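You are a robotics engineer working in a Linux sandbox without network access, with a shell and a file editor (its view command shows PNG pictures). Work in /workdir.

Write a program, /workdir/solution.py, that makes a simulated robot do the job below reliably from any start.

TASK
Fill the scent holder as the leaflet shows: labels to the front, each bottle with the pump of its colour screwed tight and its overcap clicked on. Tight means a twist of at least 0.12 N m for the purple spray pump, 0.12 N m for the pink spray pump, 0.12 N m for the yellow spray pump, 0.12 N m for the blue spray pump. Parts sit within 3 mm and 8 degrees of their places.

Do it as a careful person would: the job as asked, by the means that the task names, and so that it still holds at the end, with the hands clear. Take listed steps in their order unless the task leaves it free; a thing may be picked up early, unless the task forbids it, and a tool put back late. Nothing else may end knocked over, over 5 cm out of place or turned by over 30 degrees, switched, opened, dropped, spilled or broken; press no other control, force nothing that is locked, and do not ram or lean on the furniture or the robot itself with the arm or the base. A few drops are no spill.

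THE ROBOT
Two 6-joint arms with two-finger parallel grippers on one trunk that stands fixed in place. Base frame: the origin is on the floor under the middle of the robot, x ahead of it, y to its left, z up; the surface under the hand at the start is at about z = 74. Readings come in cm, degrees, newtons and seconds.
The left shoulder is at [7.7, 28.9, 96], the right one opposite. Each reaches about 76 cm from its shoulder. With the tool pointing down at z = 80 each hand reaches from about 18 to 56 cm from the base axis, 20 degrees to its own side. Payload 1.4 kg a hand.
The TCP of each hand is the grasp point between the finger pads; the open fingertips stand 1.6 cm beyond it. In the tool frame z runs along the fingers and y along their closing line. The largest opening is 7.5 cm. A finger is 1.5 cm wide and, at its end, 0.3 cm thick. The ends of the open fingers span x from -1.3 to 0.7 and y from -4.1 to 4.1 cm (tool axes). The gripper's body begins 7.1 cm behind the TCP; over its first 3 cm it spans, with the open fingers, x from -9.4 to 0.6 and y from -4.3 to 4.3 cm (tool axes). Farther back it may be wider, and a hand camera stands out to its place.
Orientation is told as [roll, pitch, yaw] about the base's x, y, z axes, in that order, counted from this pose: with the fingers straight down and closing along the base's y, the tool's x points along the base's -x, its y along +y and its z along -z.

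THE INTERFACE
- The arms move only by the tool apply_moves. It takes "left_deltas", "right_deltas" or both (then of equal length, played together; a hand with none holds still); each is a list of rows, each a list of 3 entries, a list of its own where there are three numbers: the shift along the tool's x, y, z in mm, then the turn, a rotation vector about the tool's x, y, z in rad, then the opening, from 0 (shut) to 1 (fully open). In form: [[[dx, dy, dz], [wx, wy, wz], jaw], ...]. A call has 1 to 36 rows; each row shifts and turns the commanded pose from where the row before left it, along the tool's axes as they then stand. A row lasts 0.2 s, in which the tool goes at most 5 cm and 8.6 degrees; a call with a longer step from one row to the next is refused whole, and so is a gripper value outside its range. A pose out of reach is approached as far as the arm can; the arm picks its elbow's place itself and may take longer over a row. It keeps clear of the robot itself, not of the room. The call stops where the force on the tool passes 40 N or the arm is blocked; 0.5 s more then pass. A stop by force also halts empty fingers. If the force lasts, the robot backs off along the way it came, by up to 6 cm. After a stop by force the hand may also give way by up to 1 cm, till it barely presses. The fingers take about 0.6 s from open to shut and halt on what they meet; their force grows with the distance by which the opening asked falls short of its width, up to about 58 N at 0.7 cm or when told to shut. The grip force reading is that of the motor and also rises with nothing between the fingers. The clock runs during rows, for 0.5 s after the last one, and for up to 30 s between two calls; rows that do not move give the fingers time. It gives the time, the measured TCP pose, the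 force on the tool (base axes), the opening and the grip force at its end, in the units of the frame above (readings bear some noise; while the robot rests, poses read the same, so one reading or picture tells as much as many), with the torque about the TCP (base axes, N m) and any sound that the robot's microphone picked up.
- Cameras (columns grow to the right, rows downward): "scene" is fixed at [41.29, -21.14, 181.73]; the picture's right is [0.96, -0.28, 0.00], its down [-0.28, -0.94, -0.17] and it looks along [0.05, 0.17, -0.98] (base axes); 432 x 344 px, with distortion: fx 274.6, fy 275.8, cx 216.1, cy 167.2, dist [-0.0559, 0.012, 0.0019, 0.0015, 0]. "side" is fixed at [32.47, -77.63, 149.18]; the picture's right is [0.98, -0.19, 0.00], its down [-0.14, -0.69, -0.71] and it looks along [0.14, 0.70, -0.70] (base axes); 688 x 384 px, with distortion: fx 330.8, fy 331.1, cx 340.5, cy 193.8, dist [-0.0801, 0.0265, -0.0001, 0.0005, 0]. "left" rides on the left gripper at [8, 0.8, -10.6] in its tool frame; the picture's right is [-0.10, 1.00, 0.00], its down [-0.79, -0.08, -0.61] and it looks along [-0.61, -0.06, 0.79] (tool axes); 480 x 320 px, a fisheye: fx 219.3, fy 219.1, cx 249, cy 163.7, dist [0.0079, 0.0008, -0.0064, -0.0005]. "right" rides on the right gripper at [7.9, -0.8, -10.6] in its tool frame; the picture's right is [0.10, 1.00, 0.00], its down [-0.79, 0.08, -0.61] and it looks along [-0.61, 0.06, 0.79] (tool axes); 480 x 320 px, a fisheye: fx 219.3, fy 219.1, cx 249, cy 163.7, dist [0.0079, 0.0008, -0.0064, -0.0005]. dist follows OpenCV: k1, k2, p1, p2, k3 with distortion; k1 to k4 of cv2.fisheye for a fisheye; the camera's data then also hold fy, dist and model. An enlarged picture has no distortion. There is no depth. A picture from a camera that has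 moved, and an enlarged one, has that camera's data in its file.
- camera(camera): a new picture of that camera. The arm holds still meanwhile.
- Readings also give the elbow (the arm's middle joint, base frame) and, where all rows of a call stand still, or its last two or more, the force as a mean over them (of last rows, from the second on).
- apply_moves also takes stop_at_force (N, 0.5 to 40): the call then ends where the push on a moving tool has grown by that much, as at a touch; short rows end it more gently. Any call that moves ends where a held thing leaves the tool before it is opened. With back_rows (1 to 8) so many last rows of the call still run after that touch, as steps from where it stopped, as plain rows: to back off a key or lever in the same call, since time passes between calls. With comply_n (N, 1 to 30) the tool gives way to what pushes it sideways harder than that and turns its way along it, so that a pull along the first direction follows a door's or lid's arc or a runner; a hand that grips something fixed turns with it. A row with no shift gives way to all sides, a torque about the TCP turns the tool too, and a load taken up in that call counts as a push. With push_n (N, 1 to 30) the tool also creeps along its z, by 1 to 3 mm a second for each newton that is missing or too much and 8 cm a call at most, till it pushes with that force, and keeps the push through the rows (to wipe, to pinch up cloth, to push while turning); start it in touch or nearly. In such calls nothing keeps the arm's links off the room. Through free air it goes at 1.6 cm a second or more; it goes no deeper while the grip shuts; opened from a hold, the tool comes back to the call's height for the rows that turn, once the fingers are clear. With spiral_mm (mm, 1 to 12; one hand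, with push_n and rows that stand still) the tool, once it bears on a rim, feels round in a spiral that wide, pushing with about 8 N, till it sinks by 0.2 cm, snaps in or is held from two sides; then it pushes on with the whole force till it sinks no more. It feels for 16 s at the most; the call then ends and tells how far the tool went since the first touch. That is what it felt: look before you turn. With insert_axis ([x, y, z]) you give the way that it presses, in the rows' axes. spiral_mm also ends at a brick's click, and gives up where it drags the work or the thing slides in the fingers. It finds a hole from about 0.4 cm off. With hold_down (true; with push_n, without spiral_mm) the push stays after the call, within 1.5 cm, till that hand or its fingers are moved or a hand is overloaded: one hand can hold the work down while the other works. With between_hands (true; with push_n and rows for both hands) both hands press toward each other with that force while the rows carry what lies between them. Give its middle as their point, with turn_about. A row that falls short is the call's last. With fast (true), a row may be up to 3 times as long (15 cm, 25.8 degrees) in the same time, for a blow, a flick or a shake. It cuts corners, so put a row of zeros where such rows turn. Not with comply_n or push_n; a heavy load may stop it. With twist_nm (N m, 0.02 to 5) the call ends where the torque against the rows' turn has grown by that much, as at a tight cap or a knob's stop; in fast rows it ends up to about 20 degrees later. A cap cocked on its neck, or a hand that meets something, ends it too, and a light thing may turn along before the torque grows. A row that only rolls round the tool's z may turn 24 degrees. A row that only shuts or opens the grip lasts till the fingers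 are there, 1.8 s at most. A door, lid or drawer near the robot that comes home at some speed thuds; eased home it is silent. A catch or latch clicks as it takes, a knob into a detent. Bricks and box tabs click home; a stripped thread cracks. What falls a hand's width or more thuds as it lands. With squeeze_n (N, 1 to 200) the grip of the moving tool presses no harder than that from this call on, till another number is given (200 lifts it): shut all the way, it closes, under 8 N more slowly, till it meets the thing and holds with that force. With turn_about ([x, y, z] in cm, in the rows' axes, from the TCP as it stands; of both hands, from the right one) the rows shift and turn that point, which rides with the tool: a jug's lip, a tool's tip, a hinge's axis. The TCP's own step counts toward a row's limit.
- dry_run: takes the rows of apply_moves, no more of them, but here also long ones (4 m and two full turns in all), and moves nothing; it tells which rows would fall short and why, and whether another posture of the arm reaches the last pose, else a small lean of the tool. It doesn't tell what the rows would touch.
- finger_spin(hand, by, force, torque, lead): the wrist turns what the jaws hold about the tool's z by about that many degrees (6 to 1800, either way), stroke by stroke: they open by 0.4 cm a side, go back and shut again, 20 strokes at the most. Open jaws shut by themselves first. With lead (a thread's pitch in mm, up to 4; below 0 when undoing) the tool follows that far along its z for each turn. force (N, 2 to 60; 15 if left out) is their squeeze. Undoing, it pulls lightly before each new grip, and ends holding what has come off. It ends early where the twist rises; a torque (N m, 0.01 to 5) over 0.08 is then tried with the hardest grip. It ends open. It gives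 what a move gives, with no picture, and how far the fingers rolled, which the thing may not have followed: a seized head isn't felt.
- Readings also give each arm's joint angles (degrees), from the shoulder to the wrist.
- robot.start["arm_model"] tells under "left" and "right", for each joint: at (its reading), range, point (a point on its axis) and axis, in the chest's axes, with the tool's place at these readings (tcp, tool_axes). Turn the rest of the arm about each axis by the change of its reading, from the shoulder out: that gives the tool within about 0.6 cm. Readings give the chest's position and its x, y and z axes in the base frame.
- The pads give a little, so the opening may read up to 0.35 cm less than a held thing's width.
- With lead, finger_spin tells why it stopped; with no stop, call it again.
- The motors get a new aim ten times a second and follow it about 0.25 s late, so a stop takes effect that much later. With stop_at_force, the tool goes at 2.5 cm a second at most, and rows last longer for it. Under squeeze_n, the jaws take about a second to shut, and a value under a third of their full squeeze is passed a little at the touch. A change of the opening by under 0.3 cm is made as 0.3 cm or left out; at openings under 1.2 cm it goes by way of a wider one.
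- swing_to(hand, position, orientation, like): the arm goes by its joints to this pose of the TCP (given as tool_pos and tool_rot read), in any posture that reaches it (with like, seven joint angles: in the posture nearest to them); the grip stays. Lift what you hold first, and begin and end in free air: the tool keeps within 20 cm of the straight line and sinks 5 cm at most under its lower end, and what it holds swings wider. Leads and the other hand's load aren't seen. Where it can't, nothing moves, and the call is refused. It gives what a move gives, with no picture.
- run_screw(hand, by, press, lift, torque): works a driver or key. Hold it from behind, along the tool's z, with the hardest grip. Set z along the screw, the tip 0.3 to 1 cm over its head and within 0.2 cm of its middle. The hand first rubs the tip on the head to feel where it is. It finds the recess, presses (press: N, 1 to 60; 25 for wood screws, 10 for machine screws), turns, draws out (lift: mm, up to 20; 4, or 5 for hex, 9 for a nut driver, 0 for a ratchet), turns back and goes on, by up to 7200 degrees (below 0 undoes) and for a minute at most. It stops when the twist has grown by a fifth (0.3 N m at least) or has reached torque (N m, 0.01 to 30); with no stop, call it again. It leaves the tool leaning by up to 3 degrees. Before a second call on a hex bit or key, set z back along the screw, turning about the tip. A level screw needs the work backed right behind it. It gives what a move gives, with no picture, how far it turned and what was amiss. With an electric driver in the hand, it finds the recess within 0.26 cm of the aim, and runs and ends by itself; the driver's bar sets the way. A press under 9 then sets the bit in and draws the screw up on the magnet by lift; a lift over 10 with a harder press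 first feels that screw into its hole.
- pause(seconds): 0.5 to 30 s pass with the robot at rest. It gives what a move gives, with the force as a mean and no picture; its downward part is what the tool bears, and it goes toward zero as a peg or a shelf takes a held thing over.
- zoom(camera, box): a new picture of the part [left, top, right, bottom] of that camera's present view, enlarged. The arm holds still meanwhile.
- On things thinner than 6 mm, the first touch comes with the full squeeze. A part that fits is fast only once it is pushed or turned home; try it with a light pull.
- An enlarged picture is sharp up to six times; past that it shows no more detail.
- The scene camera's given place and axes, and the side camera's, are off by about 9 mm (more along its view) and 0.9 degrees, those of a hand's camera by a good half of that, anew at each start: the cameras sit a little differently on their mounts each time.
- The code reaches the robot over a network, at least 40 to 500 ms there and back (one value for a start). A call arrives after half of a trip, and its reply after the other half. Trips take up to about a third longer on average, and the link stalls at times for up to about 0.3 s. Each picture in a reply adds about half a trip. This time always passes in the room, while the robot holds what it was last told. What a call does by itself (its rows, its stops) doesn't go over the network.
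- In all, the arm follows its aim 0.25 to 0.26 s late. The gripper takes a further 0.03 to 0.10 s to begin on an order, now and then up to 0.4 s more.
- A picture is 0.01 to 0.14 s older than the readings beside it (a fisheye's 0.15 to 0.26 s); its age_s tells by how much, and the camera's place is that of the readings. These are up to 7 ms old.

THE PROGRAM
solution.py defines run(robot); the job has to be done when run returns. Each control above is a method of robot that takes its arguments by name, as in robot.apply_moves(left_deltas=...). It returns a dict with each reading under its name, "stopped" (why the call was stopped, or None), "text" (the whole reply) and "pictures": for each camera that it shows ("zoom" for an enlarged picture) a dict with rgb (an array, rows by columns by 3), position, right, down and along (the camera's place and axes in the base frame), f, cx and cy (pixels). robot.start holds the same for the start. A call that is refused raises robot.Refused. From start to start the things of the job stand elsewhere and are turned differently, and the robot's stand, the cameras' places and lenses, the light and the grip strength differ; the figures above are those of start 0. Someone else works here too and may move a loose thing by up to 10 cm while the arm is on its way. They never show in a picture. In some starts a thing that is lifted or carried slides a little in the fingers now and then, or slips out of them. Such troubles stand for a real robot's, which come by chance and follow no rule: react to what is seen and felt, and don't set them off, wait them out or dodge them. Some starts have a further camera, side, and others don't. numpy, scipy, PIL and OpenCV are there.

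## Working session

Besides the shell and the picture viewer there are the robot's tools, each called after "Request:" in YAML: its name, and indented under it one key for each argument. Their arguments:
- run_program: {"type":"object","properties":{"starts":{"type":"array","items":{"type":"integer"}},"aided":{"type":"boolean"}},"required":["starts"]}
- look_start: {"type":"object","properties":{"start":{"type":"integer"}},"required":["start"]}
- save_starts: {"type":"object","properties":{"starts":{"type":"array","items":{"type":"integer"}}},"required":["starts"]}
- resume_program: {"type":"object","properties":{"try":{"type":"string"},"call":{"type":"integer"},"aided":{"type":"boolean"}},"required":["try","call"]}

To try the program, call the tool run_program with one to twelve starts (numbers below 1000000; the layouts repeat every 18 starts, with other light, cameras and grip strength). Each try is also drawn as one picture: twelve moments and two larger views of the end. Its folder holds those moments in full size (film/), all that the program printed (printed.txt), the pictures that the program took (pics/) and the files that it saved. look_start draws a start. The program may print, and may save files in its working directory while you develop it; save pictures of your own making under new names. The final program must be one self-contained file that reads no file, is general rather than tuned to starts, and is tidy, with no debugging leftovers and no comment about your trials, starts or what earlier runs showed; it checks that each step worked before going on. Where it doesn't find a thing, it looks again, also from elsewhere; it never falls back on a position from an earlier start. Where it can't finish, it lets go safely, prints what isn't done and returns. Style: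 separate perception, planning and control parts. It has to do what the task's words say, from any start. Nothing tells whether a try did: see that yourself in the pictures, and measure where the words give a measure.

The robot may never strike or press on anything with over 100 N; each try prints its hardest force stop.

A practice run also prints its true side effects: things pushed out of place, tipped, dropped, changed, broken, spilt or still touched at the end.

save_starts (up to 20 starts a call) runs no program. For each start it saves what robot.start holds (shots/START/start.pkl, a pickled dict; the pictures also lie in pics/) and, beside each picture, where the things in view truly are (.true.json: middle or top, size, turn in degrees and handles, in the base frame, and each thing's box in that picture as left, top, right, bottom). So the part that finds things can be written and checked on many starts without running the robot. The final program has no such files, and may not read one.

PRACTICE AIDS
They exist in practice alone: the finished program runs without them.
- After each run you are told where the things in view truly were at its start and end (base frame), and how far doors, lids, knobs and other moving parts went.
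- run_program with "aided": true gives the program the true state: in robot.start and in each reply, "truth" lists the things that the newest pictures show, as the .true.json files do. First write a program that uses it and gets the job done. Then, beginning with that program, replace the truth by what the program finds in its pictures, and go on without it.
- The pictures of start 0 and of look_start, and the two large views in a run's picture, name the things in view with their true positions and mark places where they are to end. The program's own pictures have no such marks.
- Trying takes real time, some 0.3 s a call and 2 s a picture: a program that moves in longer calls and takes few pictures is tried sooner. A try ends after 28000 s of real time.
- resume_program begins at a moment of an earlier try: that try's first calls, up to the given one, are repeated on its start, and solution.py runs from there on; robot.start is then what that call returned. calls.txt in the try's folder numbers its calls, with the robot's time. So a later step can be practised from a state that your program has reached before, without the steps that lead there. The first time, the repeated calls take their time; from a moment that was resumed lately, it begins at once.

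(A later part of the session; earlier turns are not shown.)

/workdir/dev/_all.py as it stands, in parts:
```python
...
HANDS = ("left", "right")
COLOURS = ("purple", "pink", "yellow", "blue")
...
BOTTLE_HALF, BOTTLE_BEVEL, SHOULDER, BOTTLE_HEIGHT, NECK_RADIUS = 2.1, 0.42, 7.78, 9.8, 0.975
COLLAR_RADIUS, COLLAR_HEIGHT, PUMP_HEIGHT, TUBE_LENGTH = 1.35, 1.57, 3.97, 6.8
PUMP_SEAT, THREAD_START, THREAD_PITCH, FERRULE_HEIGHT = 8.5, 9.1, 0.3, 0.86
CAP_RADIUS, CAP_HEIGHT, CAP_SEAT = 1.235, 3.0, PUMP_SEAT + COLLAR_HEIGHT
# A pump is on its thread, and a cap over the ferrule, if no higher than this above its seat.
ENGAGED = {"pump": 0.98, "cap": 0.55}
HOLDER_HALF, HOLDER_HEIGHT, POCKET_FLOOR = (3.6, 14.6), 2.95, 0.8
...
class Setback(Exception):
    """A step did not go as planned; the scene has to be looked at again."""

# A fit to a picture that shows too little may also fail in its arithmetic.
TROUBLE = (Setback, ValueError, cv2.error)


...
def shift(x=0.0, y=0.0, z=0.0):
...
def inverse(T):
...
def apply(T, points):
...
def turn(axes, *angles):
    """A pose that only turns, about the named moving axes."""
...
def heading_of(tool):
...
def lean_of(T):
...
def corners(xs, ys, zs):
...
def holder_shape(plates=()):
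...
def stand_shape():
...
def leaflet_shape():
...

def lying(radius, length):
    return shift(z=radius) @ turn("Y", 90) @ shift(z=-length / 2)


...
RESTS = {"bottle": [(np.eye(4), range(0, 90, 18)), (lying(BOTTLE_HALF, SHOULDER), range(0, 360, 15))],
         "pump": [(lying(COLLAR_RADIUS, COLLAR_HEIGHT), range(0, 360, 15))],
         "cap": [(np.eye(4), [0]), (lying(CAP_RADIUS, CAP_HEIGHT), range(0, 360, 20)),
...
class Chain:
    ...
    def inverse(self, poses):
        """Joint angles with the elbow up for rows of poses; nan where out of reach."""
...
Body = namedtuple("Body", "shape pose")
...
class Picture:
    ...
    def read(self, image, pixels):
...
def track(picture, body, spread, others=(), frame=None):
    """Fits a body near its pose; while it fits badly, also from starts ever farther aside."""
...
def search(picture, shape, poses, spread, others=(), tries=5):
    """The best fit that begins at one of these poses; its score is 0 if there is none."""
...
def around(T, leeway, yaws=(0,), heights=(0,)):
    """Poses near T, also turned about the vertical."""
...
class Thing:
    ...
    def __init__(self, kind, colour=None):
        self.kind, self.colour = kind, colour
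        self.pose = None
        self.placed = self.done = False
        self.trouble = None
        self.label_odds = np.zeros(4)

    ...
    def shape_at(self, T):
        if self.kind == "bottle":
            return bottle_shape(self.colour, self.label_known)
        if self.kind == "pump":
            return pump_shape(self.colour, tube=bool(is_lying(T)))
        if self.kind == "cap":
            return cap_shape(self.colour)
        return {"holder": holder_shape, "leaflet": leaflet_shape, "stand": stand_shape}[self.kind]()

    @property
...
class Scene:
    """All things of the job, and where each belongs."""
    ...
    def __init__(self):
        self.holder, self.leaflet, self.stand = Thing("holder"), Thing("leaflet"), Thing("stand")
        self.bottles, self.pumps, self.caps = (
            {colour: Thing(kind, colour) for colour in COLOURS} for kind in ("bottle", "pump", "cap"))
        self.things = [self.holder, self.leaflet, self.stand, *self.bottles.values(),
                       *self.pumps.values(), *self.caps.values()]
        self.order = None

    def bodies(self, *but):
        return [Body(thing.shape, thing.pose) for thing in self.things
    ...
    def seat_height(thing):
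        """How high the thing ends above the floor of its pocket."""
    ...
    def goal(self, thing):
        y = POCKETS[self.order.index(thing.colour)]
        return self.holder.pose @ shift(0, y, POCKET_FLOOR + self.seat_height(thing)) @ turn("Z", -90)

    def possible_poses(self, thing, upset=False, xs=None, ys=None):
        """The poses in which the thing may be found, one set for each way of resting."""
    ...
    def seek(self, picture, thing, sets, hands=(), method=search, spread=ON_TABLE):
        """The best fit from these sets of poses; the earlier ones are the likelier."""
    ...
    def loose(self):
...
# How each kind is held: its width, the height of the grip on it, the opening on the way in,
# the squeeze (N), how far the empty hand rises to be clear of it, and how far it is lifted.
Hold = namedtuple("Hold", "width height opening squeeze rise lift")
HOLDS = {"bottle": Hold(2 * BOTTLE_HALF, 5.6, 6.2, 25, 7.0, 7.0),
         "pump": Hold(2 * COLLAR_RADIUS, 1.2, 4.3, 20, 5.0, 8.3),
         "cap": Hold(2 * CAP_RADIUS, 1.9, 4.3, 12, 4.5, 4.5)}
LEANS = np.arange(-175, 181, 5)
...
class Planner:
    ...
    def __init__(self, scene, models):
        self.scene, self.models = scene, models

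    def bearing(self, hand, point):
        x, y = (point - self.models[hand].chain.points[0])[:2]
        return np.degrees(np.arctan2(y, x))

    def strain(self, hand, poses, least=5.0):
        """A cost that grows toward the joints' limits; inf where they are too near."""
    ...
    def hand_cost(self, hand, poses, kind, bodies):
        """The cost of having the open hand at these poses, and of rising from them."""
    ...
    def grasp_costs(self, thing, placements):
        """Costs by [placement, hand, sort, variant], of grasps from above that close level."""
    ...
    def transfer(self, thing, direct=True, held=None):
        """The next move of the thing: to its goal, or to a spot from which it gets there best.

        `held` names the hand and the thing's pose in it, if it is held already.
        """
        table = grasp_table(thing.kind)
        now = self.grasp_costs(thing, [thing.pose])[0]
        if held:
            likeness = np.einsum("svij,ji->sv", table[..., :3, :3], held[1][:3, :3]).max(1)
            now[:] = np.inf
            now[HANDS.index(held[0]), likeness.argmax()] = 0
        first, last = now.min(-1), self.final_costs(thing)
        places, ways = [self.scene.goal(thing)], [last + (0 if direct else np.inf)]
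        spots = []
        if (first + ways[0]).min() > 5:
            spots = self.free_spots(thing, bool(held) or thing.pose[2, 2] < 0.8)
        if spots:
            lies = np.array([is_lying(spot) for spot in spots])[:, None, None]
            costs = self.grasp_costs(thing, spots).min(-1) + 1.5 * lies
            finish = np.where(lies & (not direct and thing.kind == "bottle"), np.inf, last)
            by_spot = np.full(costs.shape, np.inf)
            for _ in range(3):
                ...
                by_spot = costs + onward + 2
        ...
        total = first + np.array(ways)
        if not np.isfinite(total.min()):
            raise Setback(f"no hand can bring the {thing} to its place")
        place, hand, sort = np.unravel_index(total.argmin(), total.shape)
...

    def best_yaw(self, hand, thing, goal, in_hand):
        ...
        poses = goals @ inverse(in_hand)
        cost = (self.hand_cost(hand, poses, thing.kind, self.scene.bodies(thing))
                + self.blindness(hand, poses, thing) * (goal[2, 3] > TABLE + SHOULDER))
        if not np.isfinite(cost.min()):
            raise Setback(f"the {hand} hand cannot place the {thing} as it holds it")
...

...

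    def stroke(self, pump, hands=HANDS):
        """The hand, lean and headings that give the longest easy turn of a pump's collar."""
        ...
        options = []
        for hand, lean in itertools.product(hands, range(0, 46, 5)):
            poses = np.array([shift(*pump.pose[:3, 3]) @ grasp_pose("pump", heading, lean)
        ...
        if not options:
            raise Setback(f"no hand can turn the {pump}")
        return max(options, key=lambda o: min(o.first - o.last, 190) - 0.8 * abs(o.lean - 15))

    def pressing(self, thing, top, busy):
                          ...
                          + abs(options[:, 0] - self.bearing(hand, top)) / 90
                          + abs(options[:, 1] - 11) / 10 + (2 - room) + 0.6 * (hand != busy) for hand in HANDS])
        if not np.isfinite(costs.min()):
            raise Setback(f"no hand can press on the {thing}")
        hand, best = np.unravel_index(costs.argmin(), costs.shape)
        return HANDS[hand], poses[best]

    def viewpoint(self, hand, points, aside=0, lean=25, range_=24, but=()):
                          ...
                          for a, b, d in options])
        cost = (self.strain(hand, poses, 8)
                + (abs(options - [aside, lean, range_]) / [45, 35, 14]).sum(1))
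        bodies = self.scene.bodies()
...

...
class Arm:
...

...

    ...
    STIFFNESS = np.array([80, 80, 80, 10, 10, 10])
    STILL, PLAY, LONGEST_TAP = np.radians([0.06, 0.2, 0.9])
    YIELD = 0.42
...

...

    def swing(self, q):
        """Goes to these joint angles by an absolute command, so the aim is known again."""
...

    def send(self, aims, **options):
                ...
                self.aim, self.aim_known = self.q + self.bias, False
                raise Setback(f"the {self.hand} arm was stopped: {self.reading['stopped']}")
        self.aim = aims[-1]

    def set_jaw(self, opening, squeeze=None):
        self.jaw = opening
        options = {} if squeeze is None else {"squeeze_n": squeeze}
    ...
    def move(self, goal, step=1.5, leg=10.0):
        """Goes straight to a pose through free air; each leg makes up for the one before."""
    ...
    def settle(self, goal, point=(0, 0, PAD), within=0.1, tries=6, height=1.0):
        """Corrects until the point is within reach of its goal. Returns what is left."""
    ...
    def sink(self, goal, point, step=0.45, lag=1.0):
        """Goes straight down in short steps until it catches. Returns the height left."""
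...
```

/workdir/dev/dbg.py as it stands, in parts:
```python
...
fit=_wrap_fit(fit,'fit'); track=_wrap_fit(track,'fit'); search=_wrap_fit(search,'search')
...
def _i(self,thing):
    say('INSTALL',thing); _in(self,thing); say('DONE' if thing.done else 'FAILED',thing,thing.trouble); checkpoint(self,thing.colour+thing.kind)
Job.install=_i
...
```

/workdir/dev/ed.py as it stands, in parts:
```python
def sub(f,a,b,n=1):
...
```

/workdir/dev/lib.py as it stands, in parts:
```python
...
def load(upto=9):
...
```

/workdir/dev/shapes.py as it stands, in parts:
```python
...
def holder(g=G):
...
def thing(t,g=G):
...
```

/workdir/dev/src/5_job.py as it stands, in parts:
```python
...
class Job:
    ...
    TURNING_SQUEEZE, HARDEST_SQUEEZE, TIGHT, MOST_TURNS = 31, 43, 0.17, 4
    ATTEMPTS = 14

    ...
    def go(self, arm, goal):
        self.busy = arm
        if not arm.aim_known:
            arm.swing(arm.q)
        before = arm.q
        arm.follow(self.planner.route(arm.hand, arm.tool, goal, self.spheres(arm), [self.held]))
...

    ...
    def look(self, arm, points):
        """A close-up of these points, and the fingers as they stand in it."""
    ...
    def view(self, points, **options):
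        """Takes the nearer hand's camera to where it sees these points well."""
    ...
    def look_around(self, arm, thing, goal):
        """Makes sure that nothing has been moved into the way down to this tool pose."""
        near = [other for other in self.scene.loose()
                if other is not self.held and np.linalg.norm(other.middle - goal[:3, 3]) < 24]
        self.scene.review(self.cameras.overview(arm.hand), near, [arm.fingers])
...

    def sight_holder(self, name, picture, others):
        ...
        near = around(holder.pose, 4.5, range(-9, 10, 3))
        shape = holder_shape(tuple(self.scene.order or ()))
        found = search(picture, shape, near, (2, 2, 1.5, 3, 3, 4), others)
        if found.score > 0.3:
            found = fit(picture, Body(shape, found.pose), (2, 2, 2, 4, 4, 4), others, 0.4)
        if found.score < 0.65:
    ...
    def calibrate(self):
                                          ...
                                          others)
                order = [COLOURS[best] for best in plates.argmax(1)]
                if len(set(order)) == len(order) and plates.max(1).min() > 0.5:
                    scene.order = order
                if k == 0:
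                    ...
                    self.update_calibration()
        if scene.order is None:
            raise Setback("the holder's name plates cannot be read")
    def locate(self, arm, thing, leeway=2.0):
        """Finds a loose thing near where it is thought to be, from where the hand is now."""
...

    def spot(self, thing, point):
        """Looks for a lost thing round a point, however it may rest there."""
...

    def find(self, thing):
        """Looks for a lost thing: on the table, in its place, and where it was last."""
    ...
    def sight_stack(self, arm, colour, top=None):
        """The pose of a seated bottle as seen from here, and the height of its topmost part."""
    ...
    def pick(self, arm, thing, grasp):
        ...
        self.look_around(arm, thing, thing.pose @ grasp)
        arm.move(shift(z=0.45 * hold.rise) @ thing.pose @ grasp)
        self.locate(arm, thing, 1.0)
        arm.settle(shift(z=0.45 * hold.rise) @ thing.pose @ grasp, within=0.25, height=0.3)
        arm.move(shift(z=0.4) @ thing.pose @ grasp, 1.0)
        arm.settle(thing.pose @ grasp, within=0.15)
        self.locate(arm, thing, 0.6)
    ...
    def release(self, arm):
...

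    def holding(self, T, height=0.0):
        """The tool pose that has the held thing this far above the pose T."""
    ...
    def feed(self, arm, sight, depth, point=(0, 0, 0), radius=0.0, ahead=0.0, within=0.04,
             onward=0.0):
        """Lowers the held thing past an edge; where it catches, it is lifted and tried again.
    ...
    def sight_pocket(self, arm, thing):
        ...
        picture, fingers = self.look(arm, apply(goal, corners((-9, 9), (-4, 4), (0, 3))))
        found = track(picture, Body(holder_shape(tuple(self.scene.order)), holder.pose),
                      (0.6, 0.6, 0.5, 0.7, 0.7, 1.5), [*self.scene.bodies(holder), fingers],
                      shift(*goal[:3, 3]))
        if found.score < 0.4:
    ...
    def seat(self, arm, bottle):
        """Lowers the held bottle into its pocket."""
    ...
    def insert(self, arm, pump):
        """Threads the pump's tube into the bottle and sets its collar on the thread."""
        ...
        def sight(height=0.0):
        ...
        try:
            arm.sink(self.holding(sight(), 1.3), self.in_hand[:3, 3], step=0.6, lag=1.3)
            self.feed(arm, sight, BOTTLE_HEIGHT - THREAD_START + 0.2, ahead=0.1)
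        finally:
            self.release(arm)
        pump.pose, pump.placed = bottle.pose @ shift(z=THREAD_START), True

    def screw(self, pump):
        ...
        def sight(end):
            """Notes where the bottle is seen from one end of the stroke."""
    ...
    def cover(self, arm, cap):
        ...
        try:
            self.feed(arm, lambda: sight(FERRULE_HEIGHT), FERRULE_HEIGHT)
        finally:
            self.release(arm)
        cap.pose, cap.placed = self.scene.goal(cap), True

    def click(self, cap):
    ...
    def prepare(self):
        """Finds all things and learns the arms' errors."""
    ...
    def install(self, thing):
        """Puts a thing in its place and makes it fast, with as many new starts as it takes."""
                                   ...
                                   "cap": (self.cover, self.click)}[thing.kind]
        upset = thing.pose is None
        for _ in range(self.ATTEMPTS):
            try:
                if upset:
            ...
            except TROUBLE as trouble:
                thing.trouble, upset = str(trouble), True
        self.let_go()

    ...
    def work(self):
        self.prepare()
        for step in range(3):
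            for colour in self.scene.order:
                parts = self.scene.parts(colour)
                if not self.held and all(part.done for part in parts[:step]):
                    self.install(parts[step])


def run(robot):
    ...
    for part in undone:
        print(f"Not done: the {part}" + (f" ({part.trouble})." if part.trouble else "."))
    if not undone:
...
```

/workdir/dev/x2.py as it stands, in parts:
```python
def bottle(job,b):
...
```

View /workdir/dev/m.png

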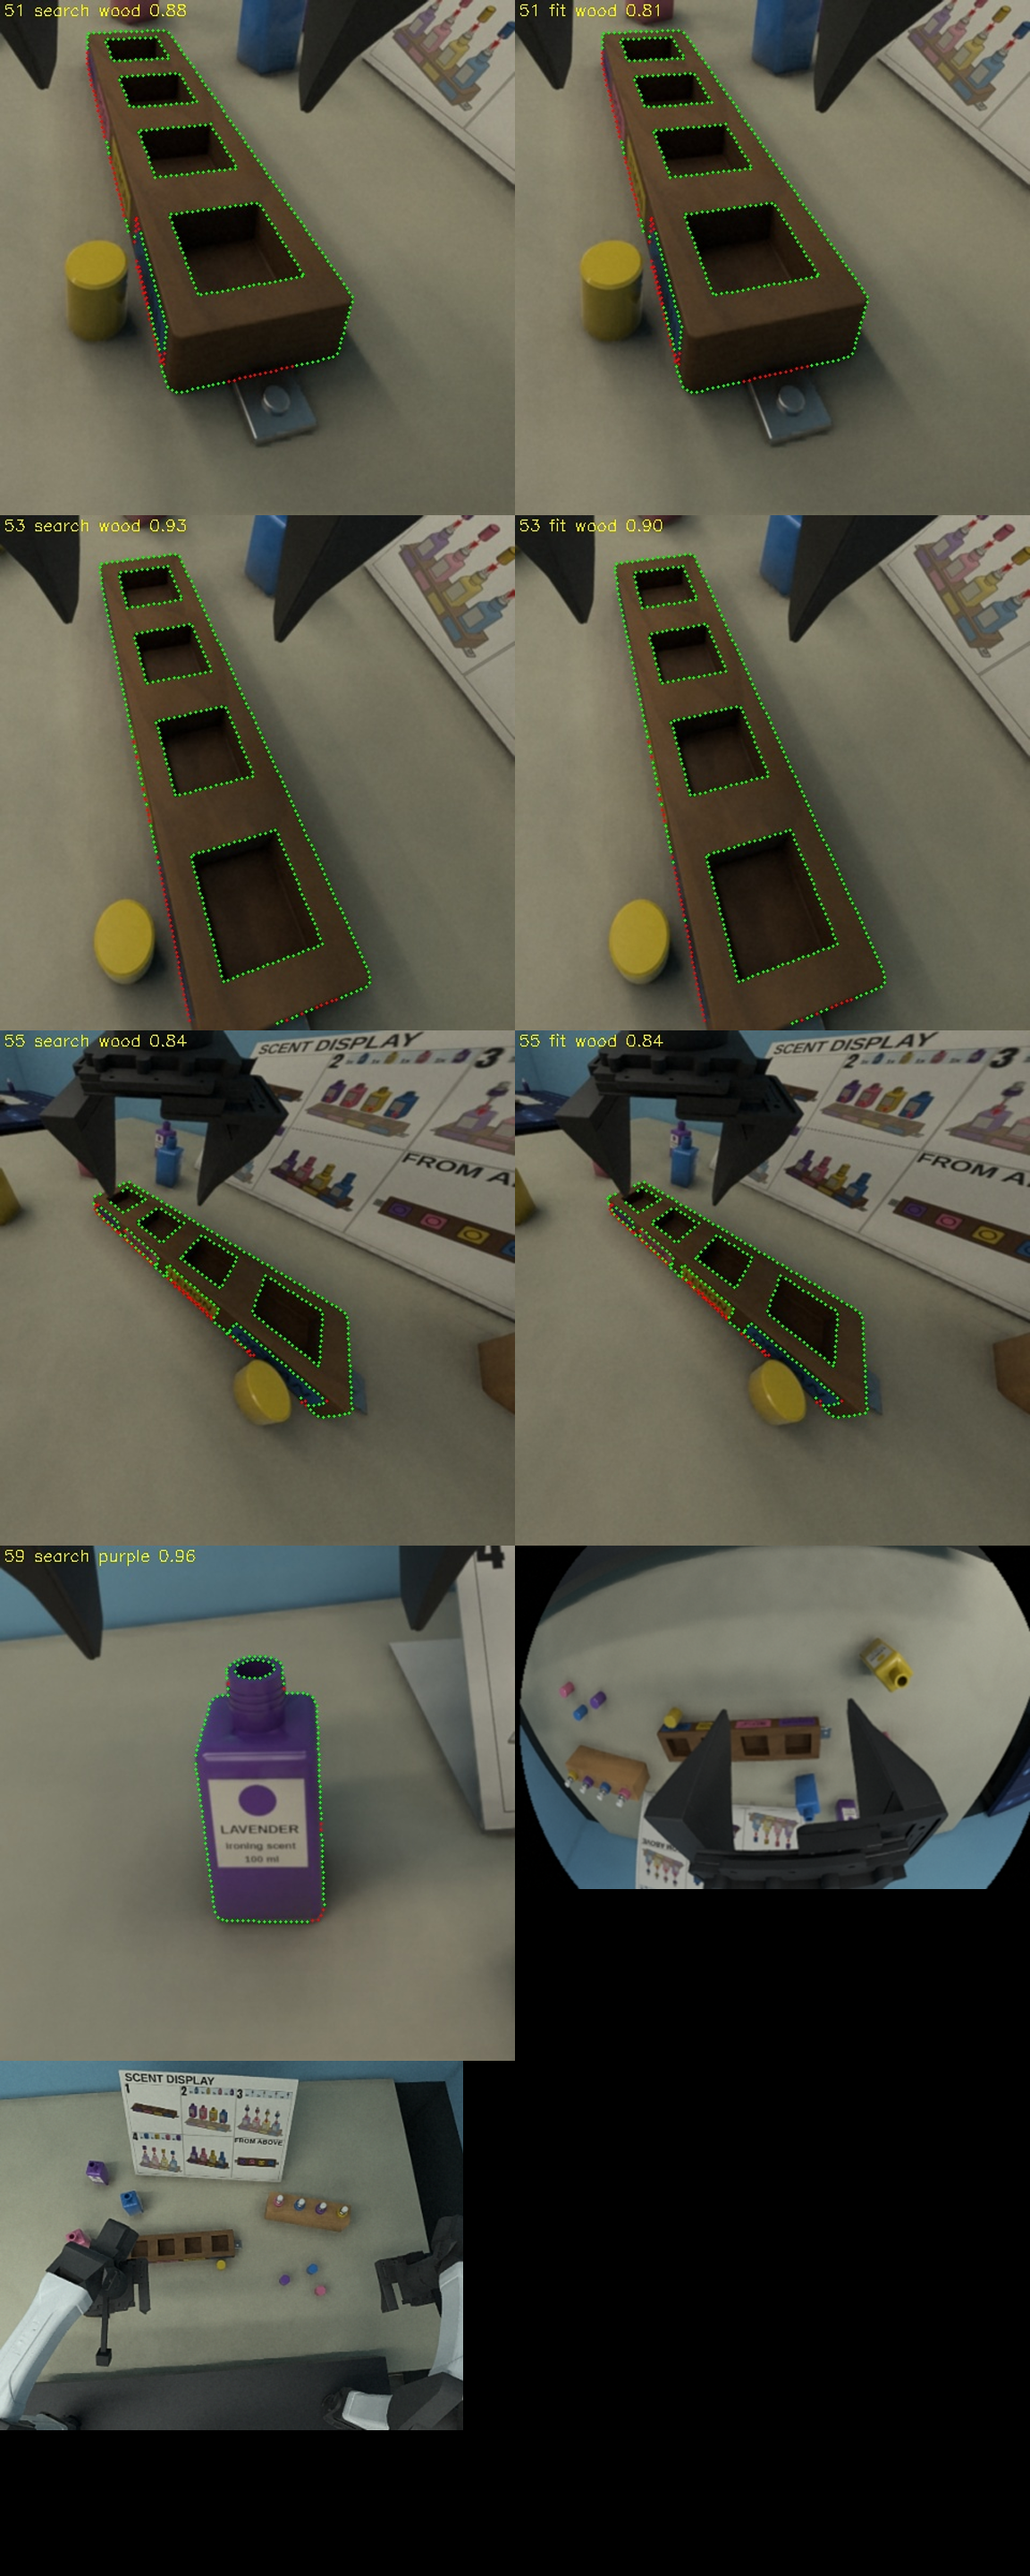

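```bash
cd /workdir/runs; for d in 038_*; do grep -v "search\| fit " $d/log.txt | awk '/ pick /{k=$6; f=0; on=1} on&&/settle/{f++; if(f==2){print k,$0; on=0}}' ; done | sed 's/\[ */[/g; s/  */ /g' | awk '{print $1,$5,$6,$7}' | tr -d '[]' | awk '{l=sqrt($2*$2+$3*$3); printf "%s lat %.2f dz %.2f\n",$1,l,$4}' | sort -k3 -n -r | head -12; for d in 038_*; do grep -v "search\| fit " $d/log.txt | awk '/Stroke/{on=1} on&&/ stack /{print $4; on=0}'; done | sort -n | uniq -c | tail -12; cd ../dev; head -50 t22.py
```

```text
pump lat 1.66 dz 0.12
cap lat 0.76 dz 0.25
cap lat 0.75 dz 0.56
pump lat 0.73 dz 0.31
pump lat 0.55 dz 0.00
cap lat 0.53 dz -0.68
pump lat 0.46 dz 0.32
cap lat 0.39 dz -0.24
pump lat 0.35 dz 0.10
cap lat 0.35 dz -0.13
pump lat 0.33 dz -0.20
bottle lat 0.33 dz -0.48
      3 0.00
      1 9.06
      2 9.07
      8 9.08
     16 9.09
     18 9.10
      3 9.11
      9 9.12
      4 9.13
      2 9.15
      1 9.17
      3 9.18
import lib,time,numpy as np,sys,copy
S=lib.load()
from sol import *
def tz(T): return 'xyz %s head %.0f lean %.0f'%(T[:3,3].round(1),heading_of(T),180-lean_of(T))
def pz(T): return 'xyz %s yaw %.0f lean %.0f'%(T[:3,3].round(1),yaw_of(T),lean_of(T))
for st in range(6):
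    job=lib.job_of(S,'037_start%d'%st,'cal'); sc=job.scene
    print('start',st,sc.order)
    for step in range(3):
        for c in sc.order:
            t=sc.parts(c)[step]
            if step==0: t.label_odds=np.array([8.,0,0,0])
            for k in range(4):
                t0=time.time()
                try: p=job.planner.transfer(t)
                except Setback as e: print('  FAIL',t,e); break
                print('  ',t,pz(t.pose),p.hand,tz(t.pose@p.grasp),'|',('final '+(tz(p.goal@p.grasp) if step==0 else '')) if p.final else pz(p.goal),'%.1fs'%(time.time()-t0))
                t.pose=p.goal
                if p.final: break
            t.pose=sc.goal(t); t.placed=t.done=True
```

```bash
cd /workdir/dev && diff <(cat src_bak5/*) <(cat src/*) | grep -c '^[<>]'; diff -q src src_bak5; grep -n "TINTS\|def track\|def label_evidence" src/*.py; cat ed.py
```

```text
44
Files src/2_perception.py and src_bak5/2_perception.py differ
src/2_perception.py:12:TINTS = {"purple": (0.1, -0.7, 0.7), "pink": (0.7, -0.7, 0.0), "yellow": (0.45, 0.35, -0.8),
src/2_perception.py:250:        if edge.paint in TINTS:
src/2_perception.py:251:            tint = colours / (colours.sum(2, keepdims=True) + 0.05) @ TINTS[edge.paint]
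src/2_perception.py:299:def track(picture, body, spread, others=(), frame=None):
src/2_perception.py:457:def label_evidence(picture, T, others):
def sub(f,a,b,n=1):
    f={'g':'src/1_geometry.py','p':'src/2_perception.py','l':'src/3_planning.py','c':'src/4_control.py','j':'src/5_job.py'}.get(f,f)
    s=open(f).read(); assert s.count(a)>=1,(f,a); assert n==0 or s.count(a)==n,(f,a,s.count(a)); open(f,'w').write(s.replace(a,b))
```

```bash
cd /workdir/dev && python3 - <<'E'
from ed import sub
# ---- control: lost aim
sub('c','''                raise Setback(f"the {self.hand} arm was stopped: {self.reading['stopped']}")
''','''                raise Setback(f"the {self.hand} arm was stopped: {self.reading['stopped']}")
            if "out of reach" in self.reading["text"]:
                self.swing(self.q)
                raise Setback(f"the {self.hand} arm fell short of a pose")
''')
sub('c','''    def swing(self, q):''','''    def regain_aim(self):
        """In free air: starts afresh if the aim is unknown or far from where the arm rests."""
        if not self.aim_known or abs(self.aim - self.q).max() > self.MOST_SLACK:
            self.swing(self.q)

    def swing(self, q):''')
sub('c','STILL, PLAY, LONGEST_TAP = np.radians([0.06, 0.2, 0.9])','STILL, PLAY, LONGEST_TAP, MOST_SLACK = np.radians([0.06, 0.2, 0.9, 3.5])')
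sub('j','''        if not arm.aim_known:
            arm.swing(arm.q)
''','''        arm.regain_aim()
''')
# ---- geometry
sub('g','ENGAGED = {"pump": 0.98, "cap": 0.55}','ENGAGED = {"pump": 0.84, "cap": 0.55}')
sub('g','''

# A fit to a picture''','''

class Impasse(Setback):
    """As things stand now, there is no plan for a thing."""


# A fit to a picture''')
sub('g','''def lying(radius, length):
    return shift(z=radius) @ turn("Y", 90) @ shift(z=-length / 2)
''','''def lying(radius, length, dip=0):
    """On its side, with its upper end `dip` degrees lower than the other."""
    lift = radius * np.cos(np.radians(dip)) + length / 2 * np.sin(np.radians(dip))
    return shift(z=lift) @ turn("Y", 90 + dip) @ shift(z=-length / 2)
''')
sub('g','''         "pump": [(lying(COLLAR_RADIUS, COLLAR_HEIGHT), range(0, 360, 15))],''','''         "pump": [(lying(COLLAR_RADIUS, COLLAR_HEIGHT, dip), range(0, 360, 15)) for dip in (15, 0)],''')
# ---- perception: name plates belong to the holder
sub('p','''        self.trouble = None
''','''        self.troubles = []
        self.plates = ()
''')
sub('p','''        return {"holder": holder_shape, "leaflet": leaflet_shape, "stand": stand_shape}[self.kind]()
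''','''        if self.kind == "holder":
            return holder_shape(self.plates)
        return leaflet_shape() if self.kind == "leaflet" else stand_shape()
''')
sub('p','''        self.order = None

''','''
''')
sub('p','self.order.index(thing.colour)','self.holder.plates.index(thing.colour)')
sub('j','''        shape = holder_shape(tuple(self.scene.order or ()))
        found = search(picture, shape, near, (2, 2, 1.5, 3, 3, 4), others)
        if found.score > 0.3:
            found = fit(picture, Body(shape, found.pose), (2, 2, 2, 4, 4, 4), others, 0.4)''','''        found = search(picture, holder.shape, near, (2, 2, 1.5, 3, 3, 4), others)
        if found.score > 0.3:
            found = fit(picture, Body(holder.shape, found.pose), (2, 2, 2, 4, 4, 4), others, 0.4)''')
sub('j','''                order = [COLOURS[best] for best in plates.argmax(1)]''','''                order = tuple(COLOURS[best] for best in plates.argmax(1))''')
sub('j','scene.order = order','holder.plates = order')
sub('j','if scene.order is None:','if not holder.plates:')
sub('j','''        found = track(picture, Body(holder_shape(tuple(self.scene.order)), holder.pose),
                      (0.6, 0.6, 0.5, 0.7, 0.7, 1.5), [*self.scene.bodies(holder), fingers],
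                      shift(*goal[:3, 3]))''','''        found = track(picture, Body(holder.shape, holder.pose), (0.6, 0.6, 0.5, 0.7, 0.7, 1.5),
                      [*self.scene.bodies(holder), fingers], shift(*goal[:3, 3]))''')
sub('j','''        near = [other for other in self.scene.loose()
                if other is not self.held and np.linalg.norm(other.middle - goal[:3, 3]) < 24]''','''        near = [other for other in self.scene.loose() if other not in (self.held, self.scene.stand)
                and np.linalg.norm(other.middle - goal[:3, 3]) < 24]''')
# ---- planning
sub('l','''# the squeeze (N), how far the empty hand rises to be clear of it, and how far it is lifted.
Hold = namedtuple("Hold", "width height opening squeeze rise lift")
HOLDS = {"bottle": Hold(2 * BOTTLE_HALF, 5.6, 6.2, 25, 7.0, 7.0),
         "pump": Hold(2 * COLLAR_RADIUS, 1.2, 4.3, 20, 5.0, 8.3),
         "cap": Hold(2 * CAP_RADIUS, 1.9, 4.3, 12, 4.5, 4.5)}''','''# the squeeze (N), how far above the grip the fingers pause before they pass its widest part,
# how far the empty hand rises to be clear of it, and how far it is lifted.
Hold = namedtuple("Hold", "width height opening squeeze poise rise lift")
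HOLDS = {"bottle": Hold(2 * BOTTLE_HALF, 5.6, 6.4, 25, 4.0, 7.0, 7.0),
         "pump": Hold(2 * COLLAR_RADIUS, 1.2, 4.3, 20, 2.6, 5.5, 8.3),
         "cap": Hold(2 * CAP_RADIUS, 1.9, 5.2, 12, 3.0, 5.0, 4.5)}''')
sub('l','''        self.scene, self.models = scene, models
''','''        self.scene, self.models = scene, models
        self.variety, self.random = 0.0, np.random.default_rng(0)

    def chance(self, shape=None):
        """A random cost, so that a plan that has failed is not chosen over and over."""
        return self.variety * self.random.random(shape)
''')
sub('l','''        now = self.grasp_costs(thing, [thing.pose])[0]
        if held:''','''        now = self.grasp_costs(thing, [thing.pose])[0]
        now += self.chance(now.shape)
        if held:''')
sub('l','''            costs = self.grasp_costs(thing, spots).min(-1) + 1.5 * lies
''','''            costs = self.grasp_costs(thing, spots).min(-1) + 1.5 * lies + self.chance(lies.shape)
            if thing.kind == "bottle" and not thing.label_known:
                costs += 1 - np.array(spots)[:, :1, 1:2]
''')
sub('l','''            raise Setback(f"no hand can bring the {thing} to its place")''','''            raise Impasse(f"no hand can bring the {thing} to its place")''')
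sub('l','''        cost = (self.hand_cost(hand, poses, thing.kind, self.scene.bodies(thing))
''','''        cost = (self.hand_cost(hand, poses, thing.kind, self.scene.bodies(thing))
                + self.chance(len(poses))
''')
sub('l','''            raise Setback(f"no hand can turn the {pump}")
        return max(options, key=lambda o: min(o.first - o.last, 190) - 0.8 * abs(o.lean - 15))''','''            raise Impasse(f"no hand can turn the {pump}")
        return max(options, key=lambda option: min(option.first - option.last, 190)
                   - 0.8 * abs(option.lean - 15) - 40 * self.chance())''')
sub('l','''    def stroke(self, pump, hands=HANDS):''','''    def stroke(self, pump):''')
sub('l','itertools.product(hands, range(0, 46, 5))','itertools.product(HANDS, range(0, 46, 5))')
sub('l','''                          + abs(options[:, 1] - 11) / 10 + (2 - room) + 0.6 * (hand != busy) for hand in HANDS])
        if not np.isfinite(costs.min()):
            raise Setback(f"no hand can press on the {thing}")''','''                          + abs(options[:, 1] - 11) / 10 + (2 - room) + 0.6 * (hand != busy)
                          + self.chance(len(poses)) for hand in HANDS])
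        if not np.isfinite(costs.min()):
            raise Impasse(f"no hand can press on the {thing}")''')
sub('l','''        cost = (self.strain(hand, poses, 8)
                + (abs(options''','''        cost = (self.strain(hand, poses, 8) + self.chance(len(poses))
                + (abs(options''')
# ---- job: approach
sub('j','''        arm.move(shift(z=0.45 * hold.rise) @ thing.pose @ grasp)
        self.locate(arm, thing, 1.0)
        arm.settle(shift(z=0.45 * hold.rise) @ thing.pose @ grasp, within=0.25, height=0.3)
        arm.move(shift(z=0.4) @ thing.pose @ grasp, 1.0)
''','''        arm.settle(shift(z=hold.rise - 0.5) @ thing.pose @ grasp, within=0.35, tries=2, height=0.3)
        arm.move(shift(z=hold.poise) @ thing.pose @ grasp, 0.6)
        self.locate(arm, thing, 1.0)
        arm.settle(shift(z=hold.poise) @ thing.pose @ grasp, within=0.25, height=0.5)
        arm.move(shift(z=0.4) @ thing.pose @ grasp, 0.4)
''')
sub('j','''    def holding(self, T, height=0.0):''','''    def release_on(self, arm, seat):
        """Lets go if the held thing is on this seat, since it may be stuck to it by now."""
        off = (arm.tool @ self.in_hand)[:3, 3] - seat[:3, 3]
        if np.linalg.norm(off[:2]) < 1.2 and off[2] < 1:
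            self.release(arm)

    def holding(self, T, height=0.0):''')
sub('j','''        try:
            arm.sink(self.holding(sight(), 1.3), self.in_hand[:3, 3], step=0.6, lag=1.3)
            self.feed(arm, sight, BOTTLE_HEIGHT - THREAD_START + 0.2, ahead=0.1)
        finally:
            self.release(arm)
''','''        mouth = sight()
        arm.sink(self.holding(mouth, 1.3), self.in_hand[:3, 3], step=0.6, lag=1.3)
        try:
            self.feed(arm, sight, BOTTLE_HEIGHT - THREAD_START + 0.2, ahead=0.17)
        except TROUBLE:
            self.release_on(arm, mouth)
            raise
        self.release(arm)
''')
sub('j','''        try:
            self.feed(arm, lambda: sight(FERRULE_HEIGHT), FERRULE_HEIGHT)
        finally:
            self.release(arm)
''','''        ferrule = sight(FERRULE_HEIGHT)
        try:
            self.feed(arm, lambda: sight(FERRULE_HEIGHT), FERRULE_HEIGHT)
        except TROUBLE:
            self.release_on(arm, ferrule)
            raise
        self.release(arm)
''')
# ---- spot
s=open('src/5_job.py').read()
a=s.index('    def spot(self'); b=s.index('    def find(self')
s=s[:a]+'''    def spot_mounted(self, arm, thing):
        """Tells whether a pump or cap is seen upright on its bottle, and takes note of it."""
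        thing.pose = self.scene.goal(thing) @ shift(z=0.6 * ENGAGED[thing.kind])
        with suppress(*TROUBLE):
            height = self.sight_stack(arm, thing.colour, thing)[1]
            thing.placed = bool(height < self.scene.seat_height(thing) + ENGAGED[thing.kind])
            return True
        thing.pose = None
        return False

    def spot(self, thing, point):
        """Looks for a lost thing round a point, however it may rest there."""
        goal = self.scene.goal(thing)
        at_goal = np.linalg.norm((point - goal[:3, 3])[:2]) < 5
        box = point + corners((-4, 4), (-4, 4), (-1, 3))
        thing.pose, thing.label_odds = None, np.zeros(4)
        arm = self.view(box, lean=35 if at_goal else 15, range_=28)
        if at_goal and thing.kind != "bottle" and self.spot_mounted(arm, thing):
            return True
        picture, fingers = self.look(arm, point + corners((-7, 7), (-7, 7), (-2, 4)))
        steps = np.arange(-4.5, 4.6, 0.4)
        sets = self.scene.possible_poses(thing, True, point[0] + steps, point[1] + steps)
        if at_goal:
            sets.insert(0, around(goal, 1.5, heights=(0, 0.7, 1.4)))
        found = self.scene.seek(picture, thing, sets, [fingers], rummage, Scene.NEAR_BY)
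        if found.score < 0.55:
            return False
        thing.pose = found.pose
        off = inverse(goal) @ found.pose
        thing.placed = bool(thing.kind == "bottle" and np.linalg.norm(off[:2, 3]) < 1.2
                            and lean_of(off) < 6 and off[2, 3] < 0.8)
        return True

'''+s[b:]
open('src/5_job.py','w').write(s)
# ---- rounds
sub('j','ATTEMPTS = 14','ROUNDS, ATTEMPTS = 4, 6')
sub('j','''        upset = thing.pose is None
        for _ in range(self.ATTEMPTS):
            try:''','''        upset = thing.pose is None or bool(thing.troubles)
        for _ in range(self.ATTEMPTS):
            self.planner.variety = np.clip(len(thing.troubles) - 1, 0, 3)
            try:''')
sub('j','''                thing.trouble, upset = str(trouble), True
''','''                thing.troubles.append(str(trouble))
                upset = True
                if isinstance(trouble, Impasse) and not self.held:
                    break
''')
sub('j','''        self.prepare()
        for step in range(3):
            for colour in self.scene.order:
                parts = self.scene.parts(colour)
                if not self.held and all(part.done for part in parts[:step]):
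                    self.install(parts[step])
''','''        """Bottles, pumps, caps. A thing that cannot be done now gets another turn later."""
        self.prepare()
        for step, _, colour in itertools.product(range(3), range(self.ROUNDS),
                                                 self.scene.holder.plates):
            *below, part = self.scene.parts(colour)[:step + 1]
            if not self.held and not part.done and all(other.done for other in below):
                self.install(part)
''')
sub('j','''(f" ({part.trouble})." if part.trouble else ".")''','''(f" ({part.troubles[-1]})." if part.troubles else ".")''')
sub('dbg.py','thing.trouble)','thing.troubles[-1:])',2)
E
grep -n "\.order\|\.trouble\b" src/*.py dbg.py
```

```text
(no output)
```

```bash
cd /workdir/dev && python3 - <<'E'
from ed import sub
sub('j','''    def release_on(self, arm, seat):
        """Lets go if the held thing is on this seat, since it may be stuck to it by now."""
        off = (arm.tool @ self.in_hand)[:3, 3] - seat[:3, 3]
        if np.linalg.norm(off[:2]) < 1.2 and off[2] < 1:
            self.release(arm)

''','')
sub('j','''        mouth = sight()
        arm.sink(self.holding(mouth, 1.3), self.in_hand[:3, 3], step=0.6, lag=1.3)
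        try:
            self.feed(arm, sight, BOTTLE_HEIGHT - THREAD_START + 0.2, ahead=0.17)
        except TROUBLE:
            self.release_on(arm, mouth)
            raise
''','''        arm.sink(self.holding(sight(), 1.3), self.in_hand[:3, 3], step=0.6, lag=1.3)
        self.feed(arm, sight, BOTTLE_HEIGHT - THREAD_START + 0.2, ahead=0.17)
''')
sub('j','''        ferrule = sight(FERRULE_HEIGHT)
        try:
            self.feed(arm, lambda: sight(FERRULE_HEIGHT), FERRULE_HEIGHT)
        except TROUBLE:
            self.release_on(arm, ferrule)
            raise
''','''        self.feed(arm, lambda: sight(FERRULE_HEIGHT), FERRULE_HEIGHT)
''')
sub('j','''        """Gets the busy hand clear. What it still holds, it keeps."""
        arm = self.busy
        if self.held and arm.width < 0.6:
            self.held = None
''','''        """Gets the busy hand clear. What it holds it keeps, unless that may be stuck on a bottle."""
        arm = self.busy
        if self.held and arm.width < 0.6:
            self.held = None
        if self.held and self.held.kind in ENGAGED:
            off = apply(inverse(self.scene.goal(self.held)), apply(arm.tool, self.in_hand[:3, 3]))
            if np.linalg.norm(off[:2]) < 1.5 and off[2] < ENGAGED[self.held.kind] + 1.3:
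                self.release(arm)
''')
E
cat > t22.py <<'E'
# plan all 18 layouts from the true poses, with deferral
import lib,time,numpy as np,sys,json,glob,pickle,itertools
S=lib.load()
from sol import *
def tz(T): return 'head %.0f lean %.0f'%(heading_of(T),180-lean_of(T))
def scene_of(st):
    start=pickle.load(open('/workdir/shots/%d/start.pkl'%st,'rb')); sc=Scene(); sc.holder.plates=COLOURS
    truth={}
    for f in glob.glob('/workdir/shots/%d/**/*.true.json'%st,recursive=True):
        for t in json.load(open(f)): truth[t['name']]=t
    return start,sc,truth
if __name__=='__main__':
    start,sc,truth=scene_of(0)
    for t in truth.values(): print({k:v for k,v in t.items() if k!='box'})
E
python3 t22.py; ls ../shots
```

```text
0
1
10
11
12
13
14
15
16
17
2
3
4
5
6
7
8
9Traceback (most recent call last):
  File "/workdir/dev/t22.py", line 13, in <module>
    start,sc,truth=scene_of(0)
                   ~~~~~~~~^^^
  File "/workdir/dev/t22.py", line 10, in scene_of
    for t in json.load(open(f)): truth[t['name']]=t
                                       ~^^^^^^^^
TypeError: string indices must be integers, not 'str'
```

```bash
cd /workdir/dev && ls ../shots/0 ../shots/0/pics; python3 - <<'E'
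import json,glob
for f in glob.glob('/workdir/shots/0/**/*.true.json',recursive=True):
    t=json.load(open(f)); print(f,type(t),list(t)[:5] if isinstance(t,dict) else len(t))
f=glob.glob('/workdir/shots/0/**/*scene*.true.json',recursive=True)[0]; t=json.load(open(f))
for x in (t if isinstance(t,list) else t['things']): print({k:v for k,v in x.items() if k!='box'})
E
```

```text
../shots/0:
pics
start.pkl

../shots/0/pics:
000_left.json
000_left.png
000_left.true.json
000_right.json
000_right.png
000_right.true.json
000_scene.json
000_scene.png
000_scene.true.json
000_side.json
000_side.png
000_side.true.json
/workdir/shots/0/pics/000_side.true.json <class 'dict'> ['time_s', 'things']
/workdir/shots/0/pics/000_scene.true.json <class 'dict'> ['time_s', 'things']
/workdir/shots/0/pics/000_right.true.json <class 'dict'> ['time_s', 'things']
/workdir/shots/0/pics/000_left.true.json <class 'dict'> ['time_s', 'things']
{'name': 'purple scent bottle', 'centre': [50.6, 32.9, 78.9], 'size': [4.2, 4.2, 9.8], 'yaw': -104.0, 'tilt': 0, 'foot_top_z': [74.0, 83.8]}
{'name': 'pink scent bottle', 'centre': [60.2, 10.0, 78.9], 'size': [4.2, 4.2, 9.8], 'yaw': 167.0, 'tilt': 0, 'foot_top_z': [74.0, 83.8]}
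{'name': 'yellow scent bottle', 'centre': [38.8, 13.2, 78.9], 'size': [4.2, 4.2, 9.8], 'yaw': 13.0, 'tilt': 0, 'foot_top_z': [74.0, 83.8]}
{'name': 'blue scent bottle', 'centre': [51.0, 22.4, 78.9], 'size': [4.2, 4.2, 9.8], 'yaw': -112.0, 'tilt': 0, 'foot_top_z': [74.0, 83.8]}
{'name': 'purple spray pump', 'centre': [54.6, -47.0, 80.0], 'size': [2.7, 2.7, 10.8], 'yaw': -98.0, 'tilt': 0, 'foot_top_z': [74.6, 85.4]}
{'name': 'purple overcap', 'centre': [53.9, -28.9, 75.5], 'size': [2.5, 2.5, 3.0], 'yaw': -115.0, 'tilt': 0, 'foot_top_z': [74.0, 77.0]}
{'name': 'pink spray pump', 'centre': [56.2, -35.9, 80.0], 'size': [2.7, 2.7, 10.8], 'yaw': -98.0, 'tilt': 0, 'foot_top_z': [74.6, 85.4]}
{'name': 'pink overcap', 'centre': [40.7, -48.0, 75.5], 'size': [2.5, 2.5, 3.0], 'yaw': 159.0, 'tilt': 0, 'foot_top_z': [74.0, 77.0]}
{'name': 'yellow spray pump', 'centre': [53.8, -52.5, 80.0], 'size': [2.7, 2.7, 10.8], 'yaw': -98.0, 'tilt': 0, 'foot_top_z': [74.6, 85.4]}
{'name': 'yellow overcap', 'centre': [58.9, -21.9, 75.5], 'size': [2.5, 2.5, 3.0], 'yaw': 32.0, 'tilt': 0, 'foot_top_z': [74.0, 77.0]}
{'name': 'blue spray pump', 'centre': [55.4, -41.4, 80.0], 'size': [2.7, 2.7, 10.8], 'yaw': -98.0, 'tilt': 0, 'foot_top_z': [74.6, 85.4]}
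{'name': 'blue overcap', 'centre': [35.3, -35.9, 75.5], 'size': [2.5, 2.5, 3.0], 'yaw': -120.0, 'tilt': 0, 'foot_top_z': [74.0, 77.0]}
{'name': 'pump stand', 'centre': [55.0, -44.2, 77.7], 'size': [22.0, 5.6, 7.4], 'yaw': -98.0, 'tilt': 0, 'foot_top_z': [74.0, 81.4]}
```

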